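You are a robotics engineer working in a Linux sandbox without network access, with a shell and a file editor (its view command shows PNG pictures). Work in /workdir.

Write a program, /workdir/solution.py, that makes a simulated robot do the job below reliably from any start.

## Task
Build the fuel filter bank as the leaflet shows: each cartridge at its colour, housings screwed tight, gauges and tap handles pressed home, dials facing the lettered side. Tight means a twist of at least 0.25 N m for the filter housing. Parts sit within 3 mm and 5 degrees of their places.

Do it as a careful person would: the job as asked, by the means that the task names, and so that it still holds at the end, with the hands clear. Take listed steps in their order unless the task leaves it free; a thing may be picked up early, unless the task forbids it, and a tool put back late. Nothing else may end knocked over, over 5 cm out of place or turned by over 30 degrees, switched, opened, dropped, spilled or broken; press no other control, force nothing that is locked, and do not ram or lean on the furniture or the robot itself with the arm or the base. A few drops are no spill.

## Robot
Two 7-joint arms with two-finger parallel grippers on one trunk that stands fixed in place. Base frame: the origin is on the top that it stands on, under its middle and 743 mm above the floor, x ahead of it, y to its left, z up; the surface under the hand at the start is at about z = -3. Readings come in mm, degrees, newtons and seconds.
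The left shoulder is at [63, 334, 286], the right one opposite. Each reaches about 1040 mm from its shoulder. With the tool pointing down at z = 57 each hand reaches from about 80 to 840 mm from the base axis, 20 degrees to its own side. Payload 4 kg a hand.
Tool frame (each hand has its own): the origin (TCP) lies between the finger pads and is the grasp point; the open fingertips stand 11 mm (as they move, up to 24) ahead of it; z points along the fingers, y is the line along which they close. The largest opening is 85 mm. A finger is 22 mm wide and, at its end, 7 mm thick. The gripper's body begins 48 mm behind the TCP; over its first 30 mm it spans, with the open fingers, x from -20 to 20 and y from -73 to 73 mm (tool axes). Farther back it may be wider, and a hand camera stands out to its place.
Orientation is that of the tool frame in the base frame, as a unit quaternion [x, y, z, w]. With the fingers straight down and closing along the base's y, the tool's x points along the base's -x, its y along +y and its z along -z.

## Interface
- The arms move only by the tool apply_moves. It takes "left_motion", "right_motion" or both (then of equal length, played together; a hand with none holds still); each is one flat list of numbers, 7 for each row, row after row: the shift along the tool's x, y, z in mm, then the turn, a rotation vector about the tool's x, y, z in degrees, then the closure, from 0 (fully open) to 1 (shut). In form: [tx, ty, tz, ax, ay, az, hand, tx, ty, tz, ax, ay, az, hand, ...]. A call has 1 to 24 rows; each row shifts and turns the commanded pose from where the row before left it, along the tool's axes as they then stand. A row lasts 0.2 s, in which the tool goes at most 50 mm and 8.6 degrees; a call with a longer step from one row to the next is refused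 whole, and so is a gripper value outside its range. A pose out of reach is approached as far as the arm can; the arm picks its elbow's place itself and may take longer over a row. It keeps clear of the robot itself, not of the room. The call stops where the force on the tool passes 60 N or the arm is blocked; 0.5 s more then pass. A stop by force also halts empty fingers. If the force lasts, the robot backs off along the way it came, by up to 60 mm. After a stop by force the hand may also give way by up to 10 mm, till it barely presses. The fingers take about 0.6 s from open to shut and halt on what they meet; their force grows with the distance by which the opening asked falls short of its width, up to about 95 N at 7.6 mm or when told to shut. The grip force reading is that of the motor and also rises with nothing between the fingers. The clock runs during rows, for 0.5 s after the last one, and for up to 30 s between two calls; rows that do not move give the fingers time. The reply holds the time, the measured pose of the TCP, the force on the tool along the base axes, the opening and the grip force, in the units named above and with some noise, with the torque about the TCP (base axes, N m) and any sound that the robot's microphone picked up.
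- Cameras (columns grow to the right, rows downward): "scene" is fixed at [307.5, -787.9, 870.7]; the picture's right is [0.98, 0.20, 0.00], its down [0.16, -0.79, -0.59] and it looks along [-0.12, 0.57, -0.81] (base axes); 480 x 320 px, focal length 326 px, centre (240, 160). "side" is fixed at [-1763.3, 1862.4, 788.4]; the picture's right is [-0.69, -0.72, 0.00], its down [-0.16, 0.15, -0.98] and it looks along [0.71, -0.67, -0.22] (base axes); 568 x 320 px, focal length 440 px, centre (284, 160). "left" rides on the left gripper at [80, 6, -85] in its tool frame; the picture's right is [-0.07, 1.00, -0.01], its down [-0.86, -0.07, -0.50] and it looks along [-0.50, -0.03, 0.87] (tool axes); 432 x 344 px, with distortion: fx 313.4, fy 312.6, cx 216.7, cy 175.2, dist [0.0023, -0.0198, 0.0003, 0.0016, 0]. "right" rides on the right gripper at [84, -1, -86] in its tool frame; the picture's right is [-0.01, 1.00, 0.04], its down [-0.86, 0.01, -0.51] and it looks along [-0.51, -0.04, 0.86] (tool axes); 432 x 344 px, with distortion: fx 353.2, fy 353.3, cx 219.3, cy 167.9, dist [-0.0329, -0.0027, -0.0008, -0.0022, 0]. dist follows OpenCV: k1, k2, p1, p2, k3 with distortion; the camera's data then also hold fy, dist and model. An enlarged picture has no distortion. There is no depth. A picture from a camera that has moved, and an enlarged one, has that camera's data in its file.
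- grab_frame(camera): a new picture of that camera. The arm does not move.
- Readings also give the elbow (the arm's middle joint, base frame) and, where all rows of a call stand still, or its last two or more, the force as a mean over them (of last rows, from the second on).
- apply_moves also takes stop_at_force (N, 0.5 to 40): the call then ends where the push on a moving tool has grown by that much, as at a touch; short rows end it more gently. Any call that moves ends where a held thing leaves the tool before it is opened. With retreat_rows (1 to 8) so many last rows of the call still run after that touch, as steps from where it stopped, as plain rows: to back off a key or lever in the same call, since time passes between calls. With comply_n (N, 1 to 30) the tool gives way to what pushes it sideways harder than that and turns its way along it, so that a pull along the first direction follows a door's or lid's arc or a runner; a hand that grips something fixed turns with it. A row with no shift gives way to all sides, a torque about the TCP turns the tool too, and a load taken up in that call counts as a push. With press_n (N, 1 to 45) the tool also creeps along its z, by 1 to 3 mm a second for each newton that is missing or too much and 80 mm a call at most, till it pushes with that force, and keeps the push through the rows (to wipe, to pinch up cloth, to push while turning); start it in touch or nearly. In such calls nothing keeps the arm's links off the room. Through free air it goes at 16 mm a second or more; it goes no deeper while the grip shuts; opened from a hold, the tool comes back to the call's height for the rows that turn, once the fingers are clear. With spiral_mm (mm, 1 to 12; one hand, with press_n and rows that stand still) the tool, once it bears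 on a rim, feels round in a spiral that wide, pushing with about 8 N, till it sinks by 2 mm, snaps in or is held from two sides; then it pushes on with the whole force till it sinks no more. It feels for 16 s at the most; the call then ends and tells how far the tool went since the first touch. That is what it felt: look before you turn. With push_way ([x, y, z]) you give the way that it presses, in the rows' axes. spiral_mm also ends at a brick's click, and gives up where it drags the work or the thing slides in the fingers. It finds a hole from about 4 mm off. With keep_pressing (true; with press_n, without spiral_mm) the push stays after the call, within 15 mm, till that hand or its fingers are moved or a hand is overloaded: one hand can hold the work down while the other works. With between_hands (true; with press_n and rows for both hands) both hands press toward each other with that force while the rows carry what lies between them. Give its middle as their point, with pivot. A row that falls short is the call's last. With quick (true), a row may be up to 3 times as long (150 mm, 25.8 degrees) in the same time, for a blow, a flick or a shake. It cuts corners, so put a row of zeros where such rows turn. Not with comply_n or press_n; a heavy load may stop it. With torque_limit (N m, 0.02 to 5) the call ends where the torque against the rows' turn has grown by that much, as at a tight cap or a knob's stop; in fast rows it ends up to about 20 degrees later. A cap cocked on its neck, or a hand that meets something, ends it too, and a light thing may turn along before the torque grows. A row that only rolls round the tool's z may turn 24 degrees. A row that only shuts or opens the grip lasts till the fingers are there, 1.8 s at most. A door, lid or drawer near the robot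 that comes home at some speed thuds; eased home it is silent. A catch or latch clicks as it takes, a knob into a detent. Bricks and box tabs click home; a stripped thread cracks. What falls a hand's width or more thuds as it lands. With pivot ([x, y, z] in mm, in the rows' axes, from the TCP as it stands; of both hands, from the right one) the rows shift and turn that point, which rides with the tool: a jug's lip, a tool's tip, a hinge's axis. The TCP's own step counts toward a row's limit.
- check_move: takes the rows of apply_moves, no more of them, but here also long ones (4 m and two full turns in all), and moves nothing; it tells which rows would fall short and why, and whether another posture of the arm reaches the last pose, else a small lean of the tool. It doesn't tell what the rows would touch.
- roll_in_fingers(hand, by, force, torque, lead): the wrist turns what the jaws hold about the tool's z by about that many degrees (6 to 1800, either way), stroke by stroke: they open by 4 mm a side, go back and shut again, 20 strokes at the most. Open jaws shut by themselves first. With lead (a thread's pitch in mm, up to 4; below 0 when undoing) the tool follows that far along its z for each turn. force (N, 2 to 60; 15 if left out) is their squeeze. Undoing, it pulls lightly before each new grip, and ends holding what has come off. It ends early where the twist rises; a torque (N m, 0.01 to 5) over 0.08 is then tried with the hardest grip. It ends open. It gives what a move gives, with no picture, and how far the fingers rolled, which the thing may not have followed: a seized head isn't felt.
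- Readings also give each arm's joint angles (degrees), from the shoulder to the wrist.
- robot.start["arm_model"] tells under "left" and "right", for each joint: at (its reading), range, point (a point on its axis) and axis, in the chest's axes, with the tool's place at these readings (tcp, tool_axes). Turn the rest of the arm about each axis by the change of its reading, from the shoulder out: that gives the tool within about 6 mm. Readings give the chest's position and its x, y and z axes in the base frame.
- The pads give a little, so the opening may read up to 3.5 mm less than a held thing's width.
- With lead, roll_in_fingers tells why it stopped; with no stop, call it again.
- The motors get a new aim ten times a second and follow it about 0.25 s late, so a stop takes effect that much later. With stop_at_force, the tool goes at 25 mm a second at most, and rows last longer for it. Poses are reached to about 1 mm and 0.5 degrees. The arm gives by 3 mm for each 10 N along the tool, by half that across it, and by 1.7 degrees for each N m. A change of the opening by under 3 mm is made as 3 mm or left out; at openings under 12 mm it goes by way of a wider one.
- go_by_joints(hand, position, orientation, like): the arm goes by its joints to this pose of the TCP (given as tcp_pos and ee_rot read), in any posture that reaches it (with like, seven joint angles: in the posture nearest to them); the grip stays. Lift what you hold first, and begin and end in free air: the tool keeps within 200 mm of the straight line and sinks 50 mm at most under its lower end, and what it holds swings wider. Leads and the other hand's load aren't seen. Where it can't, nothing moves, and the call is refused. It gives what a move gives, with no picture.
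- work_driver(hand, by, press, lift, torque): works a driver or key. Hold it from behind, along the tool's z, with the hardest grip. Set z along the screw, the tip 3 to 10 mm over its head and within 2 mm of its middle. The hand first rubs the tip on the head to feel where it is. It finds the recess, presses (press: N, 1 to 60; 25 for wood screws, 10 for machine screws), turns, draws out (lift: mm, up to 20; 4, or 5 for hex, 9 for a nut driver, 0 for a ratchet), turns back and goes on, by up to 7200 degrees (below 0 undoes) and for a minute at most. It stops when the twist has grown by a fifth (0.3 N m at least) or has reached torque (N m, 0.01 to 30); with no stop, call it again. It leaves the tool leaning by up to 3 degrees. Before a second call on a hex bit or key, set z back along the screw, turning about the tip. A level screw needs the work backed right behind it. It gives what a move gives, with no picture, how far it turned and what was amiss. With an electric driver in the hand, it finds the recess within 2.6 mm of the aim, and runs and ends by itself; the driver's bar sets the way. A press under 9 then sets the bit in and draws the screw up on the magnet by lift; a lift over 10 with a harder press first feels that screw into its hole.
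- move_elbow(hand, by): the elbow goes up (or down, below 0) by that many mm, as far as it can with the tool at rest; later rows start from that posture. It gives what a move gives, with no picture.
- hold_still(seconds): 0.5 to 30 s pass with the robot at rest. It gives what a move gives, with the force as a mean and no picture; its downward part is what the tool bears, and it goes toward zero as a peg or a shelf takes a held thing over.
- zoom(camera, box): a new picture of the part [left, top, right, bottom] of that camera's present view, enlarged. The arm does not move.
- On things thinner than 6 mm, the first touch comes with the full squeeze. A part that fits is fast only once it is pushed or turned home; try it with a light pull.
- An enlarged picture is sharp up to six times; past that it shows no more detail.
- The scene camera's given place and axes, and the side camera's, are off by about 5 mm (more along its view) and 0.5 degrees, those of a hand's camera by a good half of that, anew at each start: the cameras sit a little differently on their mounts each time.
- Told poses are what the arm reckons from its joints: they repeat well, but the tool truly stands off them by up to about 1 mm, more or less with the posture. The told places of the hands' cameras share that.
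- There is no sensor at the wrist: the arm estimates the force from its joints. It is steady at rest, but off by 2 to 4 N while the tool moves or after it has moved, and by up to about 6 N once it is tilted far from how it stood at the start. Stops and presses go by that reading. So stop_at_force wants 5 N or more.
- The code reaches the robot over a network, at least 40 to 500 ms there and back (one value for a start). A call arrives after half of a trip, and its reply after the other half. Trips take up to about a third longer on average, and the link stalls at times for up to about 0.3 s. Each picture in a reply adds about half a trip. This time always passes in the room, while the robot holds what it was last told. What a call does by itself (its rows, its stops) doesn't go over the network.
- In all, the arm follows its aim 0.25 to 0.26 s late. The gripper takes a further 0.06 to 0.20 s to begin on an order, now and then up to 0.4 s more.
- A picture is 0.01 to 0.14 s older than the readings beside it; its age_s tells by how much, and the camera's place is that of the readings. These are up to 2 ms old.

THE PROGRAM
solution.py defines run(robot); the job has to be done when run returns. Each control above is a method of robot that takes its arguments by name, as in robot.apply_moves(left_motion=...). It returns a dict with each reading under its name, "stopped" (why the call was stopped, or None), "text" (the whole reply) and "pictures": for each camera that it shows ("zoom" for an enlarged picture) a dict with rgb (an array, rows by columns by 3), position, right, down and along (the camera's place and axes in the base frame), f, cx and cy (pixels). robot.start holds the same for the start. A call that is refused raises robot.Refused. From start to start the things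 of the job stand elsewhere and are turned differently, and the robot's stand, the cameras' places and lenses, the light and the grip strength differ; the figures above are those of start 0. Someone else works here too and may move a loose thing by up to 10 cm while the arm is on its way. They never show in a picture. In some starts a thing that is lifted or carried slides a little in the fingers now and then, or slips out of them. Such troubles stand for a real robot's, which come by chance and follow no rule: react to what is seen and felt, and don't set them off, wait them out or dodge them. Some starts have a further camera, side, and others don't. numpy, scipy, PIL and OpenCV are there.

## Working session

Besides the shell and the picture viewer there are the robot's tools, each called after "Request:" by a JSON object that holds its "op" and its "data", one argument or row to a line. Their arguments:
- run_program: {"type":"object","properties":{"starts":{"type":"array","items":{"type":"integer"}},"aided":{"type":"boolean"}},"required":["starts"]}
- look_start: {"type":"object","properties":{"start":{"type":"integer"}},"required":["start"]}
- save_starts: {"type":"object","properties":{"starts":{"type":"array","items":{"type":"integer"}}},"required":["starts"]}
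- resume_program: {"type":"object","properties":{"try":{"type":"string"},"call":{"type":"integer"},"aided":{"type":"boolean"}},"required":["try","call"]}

Start 0 reads:
t: 0.0
left_tcp_pos: [460.0, -5.2, 371.2]
left_ee_rot: [0.0, 1.0, 0.0, 0.001]
left_ft_force: [0.0, 0.0, 0.0]
left_ft_torque: [0.0, 0.0, 0.0]
left_gripper_width: 85.2
left_grasp_force: 0.0
left_joint angles: [35.8, 30.1, -8.3, 54.7, 4.2, 95.4, 137.4]
left_elbow: [234.0, 212.0, 650.0]
right_tcp_pos: [471.6, -493.1, 309.6]
right_ee_rot: [0.001, 1.0, -0.001, 0.001]
right_ft_force: [0.0, 0.0, 0.0]
right_ft_torque: [0.0, 0.0, 0.0]
right_gripper_width: 85.2
right_grasp_force: 0.1
right_joint angles: [11.2, 22.6, 48.9, 84.6, -17.0, 80.5, -141.7]
right_elbow: [224.1, -305.0, 672.1]
chest position: [-0.1, -0.0, 285.8]
chest axes: [[1.0, 0.0, 0.0], [0.0, 1.0, 0.0], [0.0, 0.0, 1.0]]
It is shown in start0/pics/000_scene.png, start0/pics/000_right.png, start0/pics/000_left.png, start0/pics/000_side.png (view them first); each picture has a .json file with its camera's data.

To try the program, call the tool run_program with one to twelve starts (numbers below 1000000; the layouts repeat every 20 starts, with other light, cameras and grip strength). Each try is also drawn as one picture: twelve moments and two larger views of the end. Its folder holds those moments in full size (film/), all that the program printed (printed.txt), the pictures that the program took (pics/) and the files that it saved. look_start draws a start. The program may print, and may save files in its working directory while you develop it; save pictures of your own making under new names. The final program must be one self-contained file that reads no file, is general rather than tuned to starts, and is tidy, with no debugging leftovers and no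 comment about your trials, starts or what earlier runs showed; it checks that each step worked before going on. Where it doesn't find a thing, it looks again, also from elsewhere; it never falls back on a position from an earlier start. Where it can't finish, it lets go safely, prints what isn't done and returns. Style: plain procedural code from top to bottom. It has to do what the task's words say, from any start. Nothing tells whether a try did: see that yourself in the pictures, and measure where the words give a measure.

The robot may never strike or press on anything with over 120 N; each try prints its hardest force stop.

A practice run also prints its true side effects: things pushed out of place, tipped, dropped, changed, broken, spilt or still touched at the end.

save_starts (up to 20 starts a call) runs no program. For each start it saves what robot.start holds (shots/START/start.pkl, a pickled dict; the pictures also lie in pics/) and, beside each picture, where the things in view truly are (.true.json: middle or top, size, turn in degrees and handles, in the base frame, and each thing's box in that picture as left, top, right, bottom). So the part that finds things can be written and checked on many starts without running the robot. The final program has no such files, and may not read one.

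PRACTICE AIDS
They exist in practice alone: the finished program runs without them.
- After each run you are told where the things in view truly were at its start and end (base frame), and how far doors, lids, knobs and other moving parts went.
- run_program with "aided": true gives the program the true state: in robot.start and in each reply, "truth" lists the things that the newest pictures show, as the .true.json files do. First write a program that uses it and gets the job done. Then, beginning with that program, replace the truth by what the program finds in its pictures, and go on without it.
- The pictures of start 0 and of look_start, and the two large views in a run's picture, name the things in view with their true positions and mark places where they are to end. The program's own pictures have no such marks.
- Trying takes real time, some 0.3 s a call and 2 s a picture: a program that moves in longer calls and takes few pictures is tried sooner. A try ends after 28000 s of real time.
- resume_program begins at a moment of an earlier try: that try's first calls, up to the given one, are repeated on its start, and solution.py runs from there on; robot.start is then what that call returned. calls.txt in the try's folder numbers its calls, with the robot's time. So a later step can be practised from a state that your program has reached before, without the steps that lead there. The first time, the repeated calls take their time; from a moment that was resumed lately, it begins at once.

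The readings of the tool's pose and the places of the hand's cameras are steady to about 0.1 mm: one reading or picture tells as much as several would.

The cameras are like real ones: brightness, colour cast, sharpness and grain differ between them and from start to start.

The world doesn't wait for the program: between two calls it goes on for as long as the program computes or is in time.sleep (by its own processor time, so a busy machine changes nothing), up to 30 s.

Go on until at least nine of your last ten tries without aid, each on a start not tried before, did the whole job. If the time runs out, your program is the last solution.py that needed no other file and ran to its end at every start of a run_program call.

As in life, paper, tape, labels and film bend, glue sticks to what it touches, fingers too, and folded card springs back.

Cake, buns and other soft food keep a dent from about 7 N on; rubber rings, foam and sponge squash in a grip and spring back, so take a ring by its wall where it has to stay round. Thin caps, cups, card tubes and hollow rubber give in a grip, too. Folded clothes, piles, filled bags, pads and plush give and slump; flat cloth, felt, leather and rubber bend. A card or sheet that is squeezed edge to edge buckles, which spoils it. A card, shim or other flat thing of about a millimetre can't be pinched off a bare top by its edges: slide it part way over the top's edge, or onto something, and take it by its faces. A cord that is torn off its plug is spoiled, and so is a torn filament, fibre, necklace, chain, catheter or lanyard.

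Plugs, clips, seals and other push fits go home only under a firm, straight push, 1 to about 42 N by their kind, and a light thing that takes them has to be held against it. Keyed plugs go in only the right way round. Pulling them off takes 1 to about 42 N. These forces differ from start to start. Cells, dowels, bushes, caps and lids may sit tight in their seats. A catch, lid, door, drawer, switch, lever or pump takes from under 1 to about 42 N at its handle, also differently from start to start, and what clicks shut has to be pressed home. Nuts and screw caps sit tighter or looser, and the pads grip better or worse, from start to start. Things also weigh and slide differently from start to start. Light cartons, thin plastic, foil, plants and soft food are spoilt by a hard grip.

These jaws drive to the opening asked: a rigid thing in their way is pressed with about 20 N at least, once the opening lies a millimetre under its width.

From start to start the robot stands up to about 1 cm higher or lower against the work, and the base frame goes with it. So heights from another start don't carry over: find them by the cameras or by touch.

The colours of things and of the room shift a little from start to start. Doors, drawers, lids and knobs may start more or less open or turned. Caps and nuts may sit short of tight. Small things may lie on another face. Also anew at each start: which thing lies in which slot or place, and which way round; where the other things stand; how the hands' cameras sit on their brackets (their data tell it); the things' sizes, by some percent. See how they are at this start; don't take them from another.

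```bash
cd /workdir; ls -laR . | head -50; for f in start0/pics/*.json; do echo $f; cat $f; echo; done; nproc; python3 -V
```

```text
.:
total 16
drwxr-xr-x  4 agent agent 4096 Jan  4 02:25 .
drwxr-xr-x 22 root  root  4096 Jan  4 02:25 ..
drwxr-xr-x  2 agent agent 4096 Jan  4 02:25 pics
drwxr-xr-x  3 agent agent 4096 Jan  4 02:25 start0

./pics:
total 8
drwxr-xr-x 2 agent agent 4096 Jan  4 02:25 .
drwxr-xr-x 4 agent agent 4096 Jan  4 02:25 ..

./start0:
total 12
drwxr-xr-x 3 agent agent 4096 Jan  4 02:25 .
drwxr-xr-x 4 agent agent 4096 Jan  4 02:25 ..
drwxr-xr-x 2 agent agent 4096 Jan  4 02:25 pics

./start0/pics:
total 964
drwxr-xr-x 2 agent agent   4096 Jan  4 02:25 .
drwxr-xr-x 3 agent agent   4096 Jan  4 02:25 ..
-rw-r--r-- 1 agent agent    270 Jan  1  1970 000_left.json
-rw-r--r-- 1 agent agent 225238 Jan  1  1970 000_left.png
-rw-r--r-- 1 agent agent    277 Jan  1  1970 000_right.json
-rw-r--r-- 1 agent agent 160224 Jan  1  1970 000_right.png
-rw-r--r-- 1 agent agent    195 Jan  1  1970 000_scene.json
-rw-r--r-- 1 agent agent 269573 Jan  1  1970 000_scene.png
-rw-r--r-- 1 agent agent    199 Jan  1  1970 000_side.json
-rw-r--r-- 1 agent agent 300892 Jan  1  1970 000_side.png
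start0/pics/000_left.json
{"position": [380.5, 0.4, 456.6], "right": [0.0702, 0.9975, 0.01], "down": [0.8645, -0.0659, 0.4984], "along": [0.4978, -0.0264, -0.8669], "f": 313.4, "cx": 216.7, "cy": 175.2, "fy": 312.6, "dist": [0.0023, -0.0198, 0.0003, 0.0016, 0], "model": "radial", "age_s": 0.022}
start0/pics/000_right.json
{"position": [386.0, -493.4, 396.3], "right": [0.0162, 0.9992, -0.0372], "down": [0.8623, 0.0048, 0.5064], "along": [0.5062, -0.0402, -0.8615], "f": 353.2, "cx": 219.3, "cy": 167.9, "fy": 353.3, "dist": [-0.0329, -0.0027, -0.0008, -0.0022, 0], "model": "radial", "age_s": 0.03}
start0/pics/000_scene.json
{"position": [307.5, -787.9, 870.7], "right": [0.9795, 0.2014, 0.0], "down": [0.1632, -0.7935, -0.5863], "along": [-0.1181, 0.5743, -0.8101], "f": 326.2, "cx": 240.0, "cy": 160.0, "age_s": 0.064}
start0/pics/000_side.json
{"position": [-1763.3, 1862.4, 788.4], "right": [-0.6904, -0.7234, 0.0], "down": [-0.1591, 0.1518, -0.9755], "along": [0.7057, -0.6735, -0.2199], "f": 439.6, "cx": 284.0, "cy": 160.0, "age_s": 0.107}
2
Python 3.13.15
```

View /workdir/start0/pics/000_scene.png

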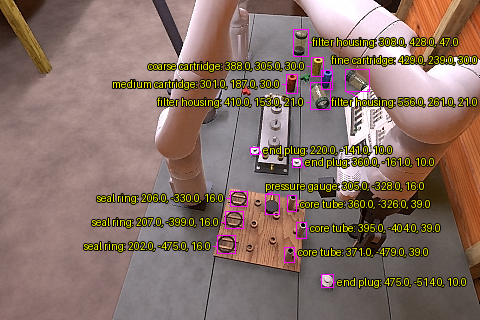

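View /workdir/start0/pics/000_right.png

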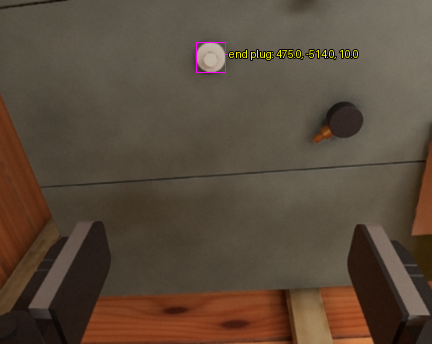

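View /workdir/start0/pics/000_left.png

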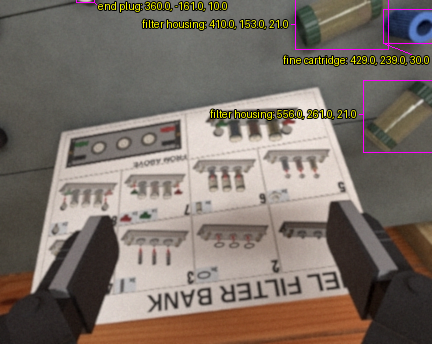

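View /workdir/start0/pics/000_side.png

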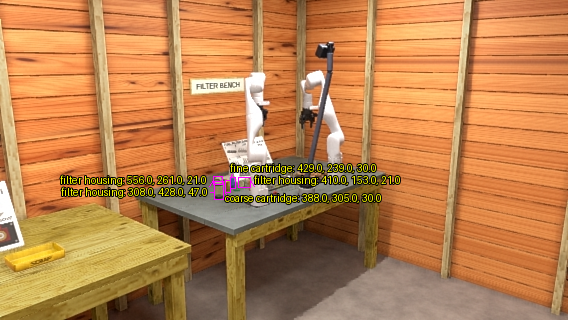

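Request:
{"op": "save_starts", "data": {
  "starts": [0,1,2,3,4,5,6,7,8,9,10,11,12,13,14,15,16,17,18,19]
}}

```text
shots/0: start.pkl, pics/000_scene.true.json, pics/000_right.true.json, pics/000_left.true.json, pics/000_side.true.json
shots/1: start.pkl, pics/000_scene.true.json, pics/000_right.true.json, pics/000_left.true.json, pics/000_side.true.json
shots/2: start.pkl, pics/000_scene.true.json, pics/000_right.true.json, pics/000_left.true.json, pics/000_side.true.json
shots/3: start.pkl, pics/000_scene.true.json, pics/000_right.true.json, pics/000_left.true.json, pics/000_side.true.json
shots/4: start.pkl, pics/000_scene.true.json, pics/000_right.true.json, pics/000_left.true.json, pics/000_side.true.json
shots/5: start.pkl, pics/000_scene.true.json, pics/000_right.true.json, pics/000_left.true.json, pics/000_side.true.json
shots/6: start.pkl, pics/000_scene.true.json, pics/000_right.true.json, pics/000_left.true.json, pics/000_side.true.json
shots/7: start.pkl, pics/000_scene.true.json, pics/000_right.true.json, pics/000_left.true.json, pics/000_side.true.json
shots/8: start.pkl, pics/000_scene.true.json, pics/000_right.true.json, pics/000_left.true.json, pics/000_side.true.json
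shots/9: start.pkl, pics/000_scene.true.json, pics/000_right.true.json, pics/000_left.true.json, pics/000_side.true.json
shots/10: start.pkl, pics/000_scene.true.json, pics/000_right.true.json, pics/000_left.true.json, pics/000_side.true.json
shots/11: start.pkl, pics/000_scene.true.json, pics/000_right.true.json, pics/000_left.true.json, pics/000_side.true.json
shots/12: start.pkl, pics/000_scene.true.json, pics/000_right.true.json, pics/000_left.true.json, pics/000_side.true.json
shots/13: start.pkl, pics/000_scene.true.json, pics/000_right.true.json, pics/000_left.true.json, pics/000_side.true.json
shots/14: start.pkl, pics/000_scene.true.json, pics/000_right.true.json, pics/000_left.true.json, pics/000_side.true.json
shots/15: start.pkl, pics/000_scene.true.json, pics/000_right.true.json, pics/000_left.true.json, pics/000_side.true.json
shots/16: start.pkl, pics/000_scene.true.json, pics/000_right.true.json, pics/000_left.true.json, pics/000_side.true.json
shots/17: start.pkl, pics/000_scene.true.json, pics/000_right.true.json, pics/000_left.true.json, pics/000_side.true.json
shots/18: start.pkl, pics/000_scene.true.json, pics/000_right.true.json, pics/000_left.true.json, pics/000_side.true.json
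shots/19: start.pkl, pics/000_scene.true.json, pics/000_right.true.json, pics/000_left.true.json, pics/000_side.true.json
```

```bash
cd /workdir; ls shots/0 shots/0/pics; cat shots/0/pics/000_scene.true.json; echo; cat shots/0/pics/000_left.true.json; python3 -c "
import pickle
d=pickle.load(open('shots/0/start.pkl','rb'))
for k,v in d.items():
    if k=='pictures':
        for c,p in v.items(): print(c,{a:(b if a!='rgb' else b.shape) for a,b in p.items()})
    else: print(k,v)
"; pip list 2>/dev/null; free -g
```

```text
shots/0:
pics
start.pkl

shots/0/pics:
000_left.json
000_left.png
000_left.true.json
000_right.json
000_right.png
000_right.true.json
000_scene.json
000_scene.png
000_scene.true.json
000_side.json
000_side.png
000_side.true.json
{"time_s": 0.0, "things": [{"name": "seal ring", "centre": [206.0, -330.0, 16.0], "size": [49.0, 49.0, 4.0], "yaw": 70.0, "tilt": 0, "foot_top_z": [14.0, 18.0], "box": [230, 191, 247, 206]}, {"name": "core tube", "centre": [360.0, -326.0, 39.0], "size": [17.0, 16.0, 65.0], "yaw": -168.0, "tilt": 0, "foot_top_z": [7.0, 72.0], "box": [287, 195, 296, 211]}, {"name": "coarse cartridge", "centre": [388.0, 305.0, 30.0], "size": [34.0, 32.0, 65.0], "yaw": 51.0, "tilt": 0, "foot_top_z": [-3.0, 63.0], "box": [311, 57, 323, 76]}, {"name": "end plug", "centre": [220.0, -141.0, 10.0], "size": [31.0, 31.0, 25.0], "yaw": -14.0, "tilt": 0, "foot_top_z": [-3.0, 23.0], "box": [250, 147, 259, 154]}, {"name": "seal ring", "centre": [207.0, -399.0, 16.0], "size": [49.0, 49.0, 4.0], "yaw": 102.0, "tilt": 0, "foot_top_z": [14.0, 18.0], "box": [225, 211, 243, 228]}, {"name": "core tube", "centre": [395.0, -404.0, 39.0], "size": [17.0, 16.0, 65.0], "yaw": 104.0, "tilt": 0, "foot_top_z": [7.0, 72.0], "box": [296, 222, 306, 238]}, {"name": "medium cartridge",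 "centre": [301.0, 187.0, 30.0], "size": [34.0, 32.0, 65.0], "yaw": -146.0, "tilt": 0, "foot_top_z": [-3.0, 63.0], "box": [286, 74, 297, 93]}, {"name": "end plug", "centre": [475.0, -514.0, 10.0], "size": [31.0, 31.0, 25.0], "yaw": 169.0, "tilt": 0, "foot_top_z": [-3.0, 23.0], "box": [321, 274, 333, 287]}, {"name": "seal ring", "centre": [202.0, -475.0, 16.0], "size": [49.0, 49.0, 4.0], "yaw": 94.0, "tilt": 0, "foot_top_z": [14.0, 18.0], "box": [217, 235, 235, 253]}, {"name": "core tube", "centre": [371.0, -479.0, 39.0], "size": [17.0, 16.0, 65.0], "yaw": -7.0, "tilt": 0, "foot_top_z": [7.0, 72.0], "box": [284, 247, 294, 262]}, {"name": "fine cartridge", "centre": [429.0, 239.0, 30.0], "size": [34.0, 32.0, 65.0], "yaw": 20.0, "tilt": 0, "foot_top_z": [-3.0, 63.0], "box": [321, 70, 332, 89]}, {"name": "end plug", "centre": [360.0, -161.0, 10.0], "size": [31.0, 31.0, 25.0], "yaw": -41.0, "tilt": 0, "foot_top_z": [-3.0, 23.0], "box": [292, 158, 301, 167]}, {"name": "filter housing", "centre": [308.0, 428.0, 47.0], "size": [47.0, 47.0, 99.0], "yaw": -115.0, "tilt": 0, "foot_top_z": [-3.0, 96.0], "box": [293, 29, 308, 56]}, {"name": "filter housing", "centre": [556.0, 261.0, 21.0], "size": [47.0, 47.0, 99.0], "yaw": 138.0, "tilt": 90, "foot_top_z": [-3.0, 45.0], "box": [345, 69, 369, 91]}, {"name": "filter housing", "centre": [410.0, 153.0, 21.0], "size": [47.0, 47.0, 99.0], "yaw": -70.0, "tilt": 90, "foot_top_z": [-3.0, 45.0], "box": [310, 82, 330, 109]}, {"name": "pressure gauge", "centre": [305.0, -328.0, 16.0], "size": [39.0, 19.0, 61.0], "yaw": 2.0, "tilt": 90, "foot_top_z": [7.0, 25.0], "box": [265, 194, 279, 214]}]}
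{"time_s": 0.0, "things": [{"name": "seal ring", "centre": [206.0, -330.0, 16.0], "size": [49.0, 49.0, 4.0], "yaw": 70.0, "tilt": 0, "foot_top_z": [14.0, 18.0]}, {"name": "core tube", "centre": [360.0, -326.0, 39.0], "size": [17.0, 16.0, 65.0], "yaw": -168.0, "tilt": 0, "foot_top_z": [7.0, 72.0]}, {"name": "coarse cartridge", "centre": [388.0, 305.0, 30.0], "size": [34.0, 32.0, 65.0], "yaw": 51.0, "tilt": 0, "foot_top_z": [-3.0, 63.0]}, {"name": "end plug", "centre": [220.0, -141.0, 10.0], "size": [31.0, 31.0, 25.0], "yaw": -14.0, "tilt": 0, "foot_top_z": [-3.0, 23.0]}, {"name": "seal ring", "centre": [207.0, -399.0, 16.0], "size": [49.0, 49.0, 4.0], "yaw": 102.0, "tilt": 0, "foot_top_z": [14.0, 18.0]}, {"name": "core tube", "centre": [395.0, -404.0, 39.0], "size": [17.0, 16.0, 65.0], "yaw": 104.0, "tilt": 0, "foot_top_z": [7.0, 72.0]}, {"name": "medium cartridge", "centre": [301.0, 187.0, 30.0], "size": [34.0, 32.0, 65.0], "yaw": -146.0, "tilt": 0, "foot_top_z": [-3.0, 63.0]}, {"name": "end plug", "centre": [475.0, -514.0, 10.0], "size": [31.0, 31.0, 25.0], "yaw": 169.0, "tilt": 0, "foot_top_z": [-3.0, 23.0]}, {"name": "seal ring", "centre": [202.0, -475.0, 16.0], "size": [49.0, 49.0, 4.0], "yaw": 94.0, "tilt": 0, "foot_top_z": [14.0, 18.0]}, {"name": "core tube", "centre": [371.0, -479.0, 39.0], "size": [17.0, 16.0, 65.0], "yaw": -7.0, "tilt": 0, "foot_top_z": [7.0, 72.0]}, {"name": "fine cartridge", "centre": [429.0, 239.0, 30.0], "size": [34.0, 32.0, 65.0], "yaw": 20.0, "tilt": 0, "foot_top_z": [-3.0, 63.0], "box": [383, 9, 439, 43]}, {"name": "end plug", "centre": [360.0, -161.0, 10.0], "size": [31.0, 31.0, 25.0], "yaw": -41.0, "tilt": 0, "foot_top_z": [-3.0, 23.0], "box": [76, -2, 94, 2]}, {"name": "filter housing", "centre": [308.0, 428.0, 47.0], "size": [47.0, 47.0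, 99.0], "yaw": -115.0, "tilt": 0, "foot_top_z": [-3.0, 96.0]}, {"name": "filter housing", "centre": [556.0, 261.0, 21.0], "size": [47.0, 47.0, 99.0], "yaw": 138.0, "tilt": 90, "foot_top_z": [-3.0, 45.0], "box": [363, 80, 442, 152]}, {"name": "filter housing", "centre": [410.0, 153.0, 21.0], "size": [47.0, 47.0, 99.0], "yaw": -70.0, "tilt": 90, "foot_top_z": [-3.0, 45.0], "box": [295, -3, 388, 49]}, {"name": "pressure gauge", "centre": [305.0, -328.0, 16.0], "size": [39.0, 19.0, 61.0], "yaw": 2.0, "tilt": 90, "foot_top_z": [7.0, 25.0]}]}stopped None
text t: 0.0
left_tcp_pos: [460.0, -5.2, 371.2]
left_ee_rot: [0.0, 1.0, 0.0, 0.001]
left_ft_force: [0.0, 0.0, 0.0]
left_ft_torque: [0.0, 0.0, 0.0]
left_gripper_width: 85.2
left_grasp_force: 0.0
left_joint angles: [35.8, 30.1, -8.3, 54.7, 4.2, 95.4, 137.4]
left_elbow: [234.0, 212.0, 650.0]
right_tcp_pos: [471.6, -493.1, 309.6]
right_ee_rot: [0.001, 1.0, -0.001, 0.001]
right_ft_force: [0.0, 0.0, 0.0]
right_ft_torque: [0.0, 0.0, 0.0]
right_gripper_width: 85.2
right_grasp_force: 0.1
right_joint angles: [11.2, 22.6, 48.9, 84.6, -17.0, 80.5, -141.7]
right_elbow: [224.1, -305.0, 672.1]
chest position: [-0.1, -0.0, 285.8]
chest axes: [[1.0, 0.0, 0.0], [0.0, 1.0, 0.0], [0.0, 0.0, 1.0]]
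t 0.0
left_tcp_pos [460.0, -5.2, 371.2]
left_ee_rot [0.0, 1.0, 0.0, 0.001]
left_ft_force [0.0, 0.0, 0.0]
left_ft_torque [0.0, 0.0, 0.0]
left_gripper_width 85.2
left_grasp_force 0.0
left_joint angles [35.8, 30.1, -8.3, 54.7, 4.2, 95.4, 137.4]
left_elbow [234.0, 212.0, 650.0]
right_tcp_pos [471.6, -493.1, 309.6]
right_ee_rot [0.001, 1.0, -0.001, 0.001]
right_ft_force [0.0, 0.0, 0.0]
right_ft_torque [0.0, 0.0, 0.0]
right_gripper_width 85.2
right_grasp_force 0.1
right_joint angles [11.2, 22.6, 48.9, 84.6, -17.0, 80.5, -141.7]
right_elbow [224.1, -305.0, 672.1]
chest position [-0.1, -0.0, 285.8]
chest axes [[1.0, 0.0, 0.0], [0.0, 1.0, 0.0], [0.0, 0.0, 1.0]]
scene {'position': array([ 307.5, -787.9,  870.7]), 'right': array([0.9795, 0.2014, 0.    ]), 'down': array([ 0.1632, -0.7935, -0.5863]), 'along': array([-0.1181,  0.5743, -0.8101]), 'f': 326.2, 'cx': 240.0, 'cy': 160.0, 'age_s': 0.064, 'rgb': (320, 480, 3)}
right {'position': array([ 386. , -493.4,  396.3]), 'right': array([ 0.0162,  0.9992, -0.0372]), 'down': array([0.8623, 0.0048, 0.5064]), 'along': array([ 0.5062, -0.0402, -0.8615]), 'f': 353.2, 'cx': 219.3, 'cy': 167.9, 'fy': 353.3, 'dist': array([-0.0329, -0.0027, -0.0008, -0.0022,  0.    ]), 'model': 'radial', 'age_s': 0.03, 'rgb': (344, 432, 3)}
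left {'position': array([3.805e+02, 4.000e-01, 4.566e+02]), 'right': array([0.0702, 0.9975, 0.01  ]), 'down': array([ 0.8645, -0.0659,  0.4984]), 'along': array([ 0.4978, -0.0264, -0.8669]), 'f': 313.4, 'cx': 216.7, 'cy': 175.2, 'fy': 312.6, 'dist': array([ 0.0023, -0.0198,  0.0003,  0.0016,  0.    ]), 'model': 'radial', 'age_s': 0.022, 'rgb': (344, 432, 3)}
side {'position': array([-1763.3,  1862.4,   788.4]), 'right': array([-0.6904, -0.7234,  0.    ]), 'down': array([-0.1591,  0.1518, -0.9755]), 'along': array([ 0.7057, -0.6735, -0.2199]), 'f': 439.6, 'cx': 284.0, 'cy': 160.0, 'age_s': 0.107, 'rgb': (320, 568, 3)}
arm_model {'left': {'at': [35.77, 30.1, -8.31, 54.69, 4.21, 95.42, 137.43], 'range': [[-175.0, 175.0], [-126.0, 126.0], [-175.0, 175.0], [2.0, 145.0], [-175.0, 175.0], [-117.0, 117.0], [-175.0, 175.0]], 'point': [[60.0, 330.0, -128.3], [63.1, 334.4, 0.0], [152.5, 277.9, 182.0], [233.7, 211.5, 364.5], [382.2, 66.5, 384.8], [459.7, -4.9, 394.9], [459.8, -5.1, 227.5]], 'axis': [[0.0, 0.0, -1.0], [0.5845, 0.8114, 0.0], [0.4069, -0.2931, 0.8652], [0.6798, 0.7298, -0.0725], [0.7331, -0.6734, 0.0952], [0.6765, 0.7365, 0.0007], [0.001, 0.0, -1.0]], 'slides': [False, False, False, False, False, False, False], 'tcp': [459.9, -5.1, 85.4], 'tool_axes': [[-1.0, -0.0001, -0.001], [-0.0001, 1.0, 0.0], [0.001, 0.0, -1.0]]}, 'right': {'at': [11.15, 22.6, 48.94, 84.58, -17.05, 80.46, -141.71], 'range': [[-175.0, 175.0], [-126.0, 126.0], [-175.0, 175.0], [2.0, 145.0], [-175.0, 175.0], [-117.0, 117.0], [-175.0, 175.0]], 'point': [[60.0, -330.0, -128.3], [61.0, -335.3, 0.0], [141.6, -325.9, 194.3], [224.4, -305.3, 386.7], [389.1, -428.0, 350.6], [471.1, -492.8, 333.2], [471.4, -492.9, 165.8]], 'axis': [[0.0, 0.0, 1.0], [-0.1934, 0.9811, 0.0], [-0.377, -0.0743, -0.9232], [0.5559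, 0.7791, -0.2897], [-0.7731, 0.6127, 0.164], [0.621, 0.7838, -0.0006], [-0.0011, 0.0016, 1.0]], 'slides': [False, False, False, False, False, False, False], 'tcp': [471.6, -493.1, 23.7], 'tool_axes': [[-1.0, 0.0018, -0.0011], [0.0018, 1.0, -0.0016], [0.0011, -0.0016, -1.0]]}}
               total        used        free      shared  buff/cache   available
Mem:               3           0           3           0           0           3
Swap:              0           0           0
```

```bash
cd /workdir; mkdir -p v; python3 -c "
from PIL import Image
import pickle, numpy as np
for g in range(5):
    W=Image.new('RGB',(1920,1280))
    for i in range(4):
        d=pickle.load(open(f'shots/{g*4+i}/start.pkl','rb'))
        W.paste(Image.fromarray(np.array(d['pictures']['scene']['rgb'],dtype=np.uint8)).resize((960,640),Image.LANCZOS),((i%2)*960,(i//2)*640))
    W.save(f'v/sc{g}.png')
for s in range(20):
    d=pickle.load(open(f'shots/{s}/start.pkl','rb'))
    print(s,list(d['pictures']),d['left_tcp_pos'],d['right_tcp_pos'],d['pictures']['scene']['position'],d['pictures']['scene']['f'],d['pictures']['left']['f'],d['pictures']['right']['f'])
"
```

```text
0 ['scene', 'right', 'left', 'side'] [460.0, -5.2, 371.2] [471.6, -493.1, 309.6] [ 307.5 -787.9  870.7] 326.2 313.4 353.2
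1 ['scene', 'right', 'left', 'side'] [457.9, -42.3, 368.6] [358.2, -473.2, 363.7] [ -84.4 -816.4  784.5] 314.4 310.8 340.3
2 ['scene', 'right', 'left', 'side'] [459.8, -12.9, 370.6] [212.3, -780.1, 286.1] [-279.7  206.4  937. ] 306.1 351.2 315.2
3 ['scene', 'right', 'left', 'side'] [456.6, 57.0, 366.2] [377.4, -264.0, 364.6] [612.1 749.8 695.2] 335.9 289.2 299.1
4 ['scene', 'right', 'left', 'side'] [489.7, 236.2, 282.8] [493.3, -227.7, 305.7] [-432.2 1416.  1099.4] 439.6 296.6 292.2
5 ['scene', 'right', 'left', 'side'] [459.8, -4.1, 371.2] [474.7, -410.1, 304.8] [-475.1 1115.  1322. ] 439.6 316.1 277.1
6 ['scene', 'right', 'left', 'side'] [485.9, 513.2, 332.5] [376.1, 9.8, 313.8] [-403.9 1079.9 1215.2] 439.6 347.9 355.8
7 ['scene', 'right', 'left', 'side'] [539.1, 70.2, 323.3] [464.9, -419.8, 307.2] [429.2 713.4 899.7] 281.5 342.9 289.7
8 ['scene', 'right', 'left', 'side'] [427.0, 170.2, 317.0] [490.9, -234.5, 279.3] [121.2 869.  711.6] 336.9 336.4 285.2
9 ['scene', 'right', 'left', 'side'] [455.2, 63.7, 365.8] [471.0, -271.3, 340.0] [ 383.4  929.5 1161.9] 399.6 335.0 324.0
10 ['scene', 'right', 'left', 'side'] [400.4, 368.0, 370.2] [450.8, -90.4, 277.7] [-116.4 -326.9  967.9] 277.8 326.8 328.8
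11 ['scene', 'right', 'left', 'side'] [457.5, -44.3, 369.5] [166.2, -662.9, 340.6] [ 497.2 -910.6 1030.3] 296.0 329.9 294.4
12 ['scene', 'right', 'left', 'side'] [543.6, 1.0, 296.9] [496.8, -382.4, 333.7] [-110.5 -485.5  996.5] 301.6 335.2 281.5
13 ['scene', 'right', 'left', 'side'] [369.6, 69.7, 362.5] [475.9, -261.8, 314.1] [427.9 669.9 882.7] 289.6 328.2 317.3
14 ['scene', 'right', 'left', 'side'] [540.5, -47.7, 292.0] [427.7, -515.5, 354.9] [-213.3 -877.  1151.3] 439.6 308.6 327.7
15 ['scene', 'right', 'left', 'side'] [543.1, 26.4, 298.2] [455.4, -509.3, 289.2] [ 424.4  958.7 1069.5] 439.6 290.7 311.9
16 ['scene', 'right', 'left', 'side'] [458.6, 33.8, 366.3] [461.7, -287.2, 344.8] [514.6 843.3 739. ] 295.5 295.3 326.0
17 ['scene', 'right', 'left', 'side'] [459.9, 18.3, 361.4] [411.0, -403.2, 296.5] [ 702.4 -775.4  812.3] 331.5 311.8 298.4
18 ['scene', 'right', 'left', 'side'] [452.4, -83.1, 348.0] [394.5, -550.4, 352.5] [ 673.6 -841.   741. ] 337.2 339.0 321.5
19 ['scene', 'right', 'left', 'side'] [70.0, 806.2, 308.8] [452.0, 85.2, 271.1] [503.8 956.1 944.3] 274.4 367.7 324.8
```

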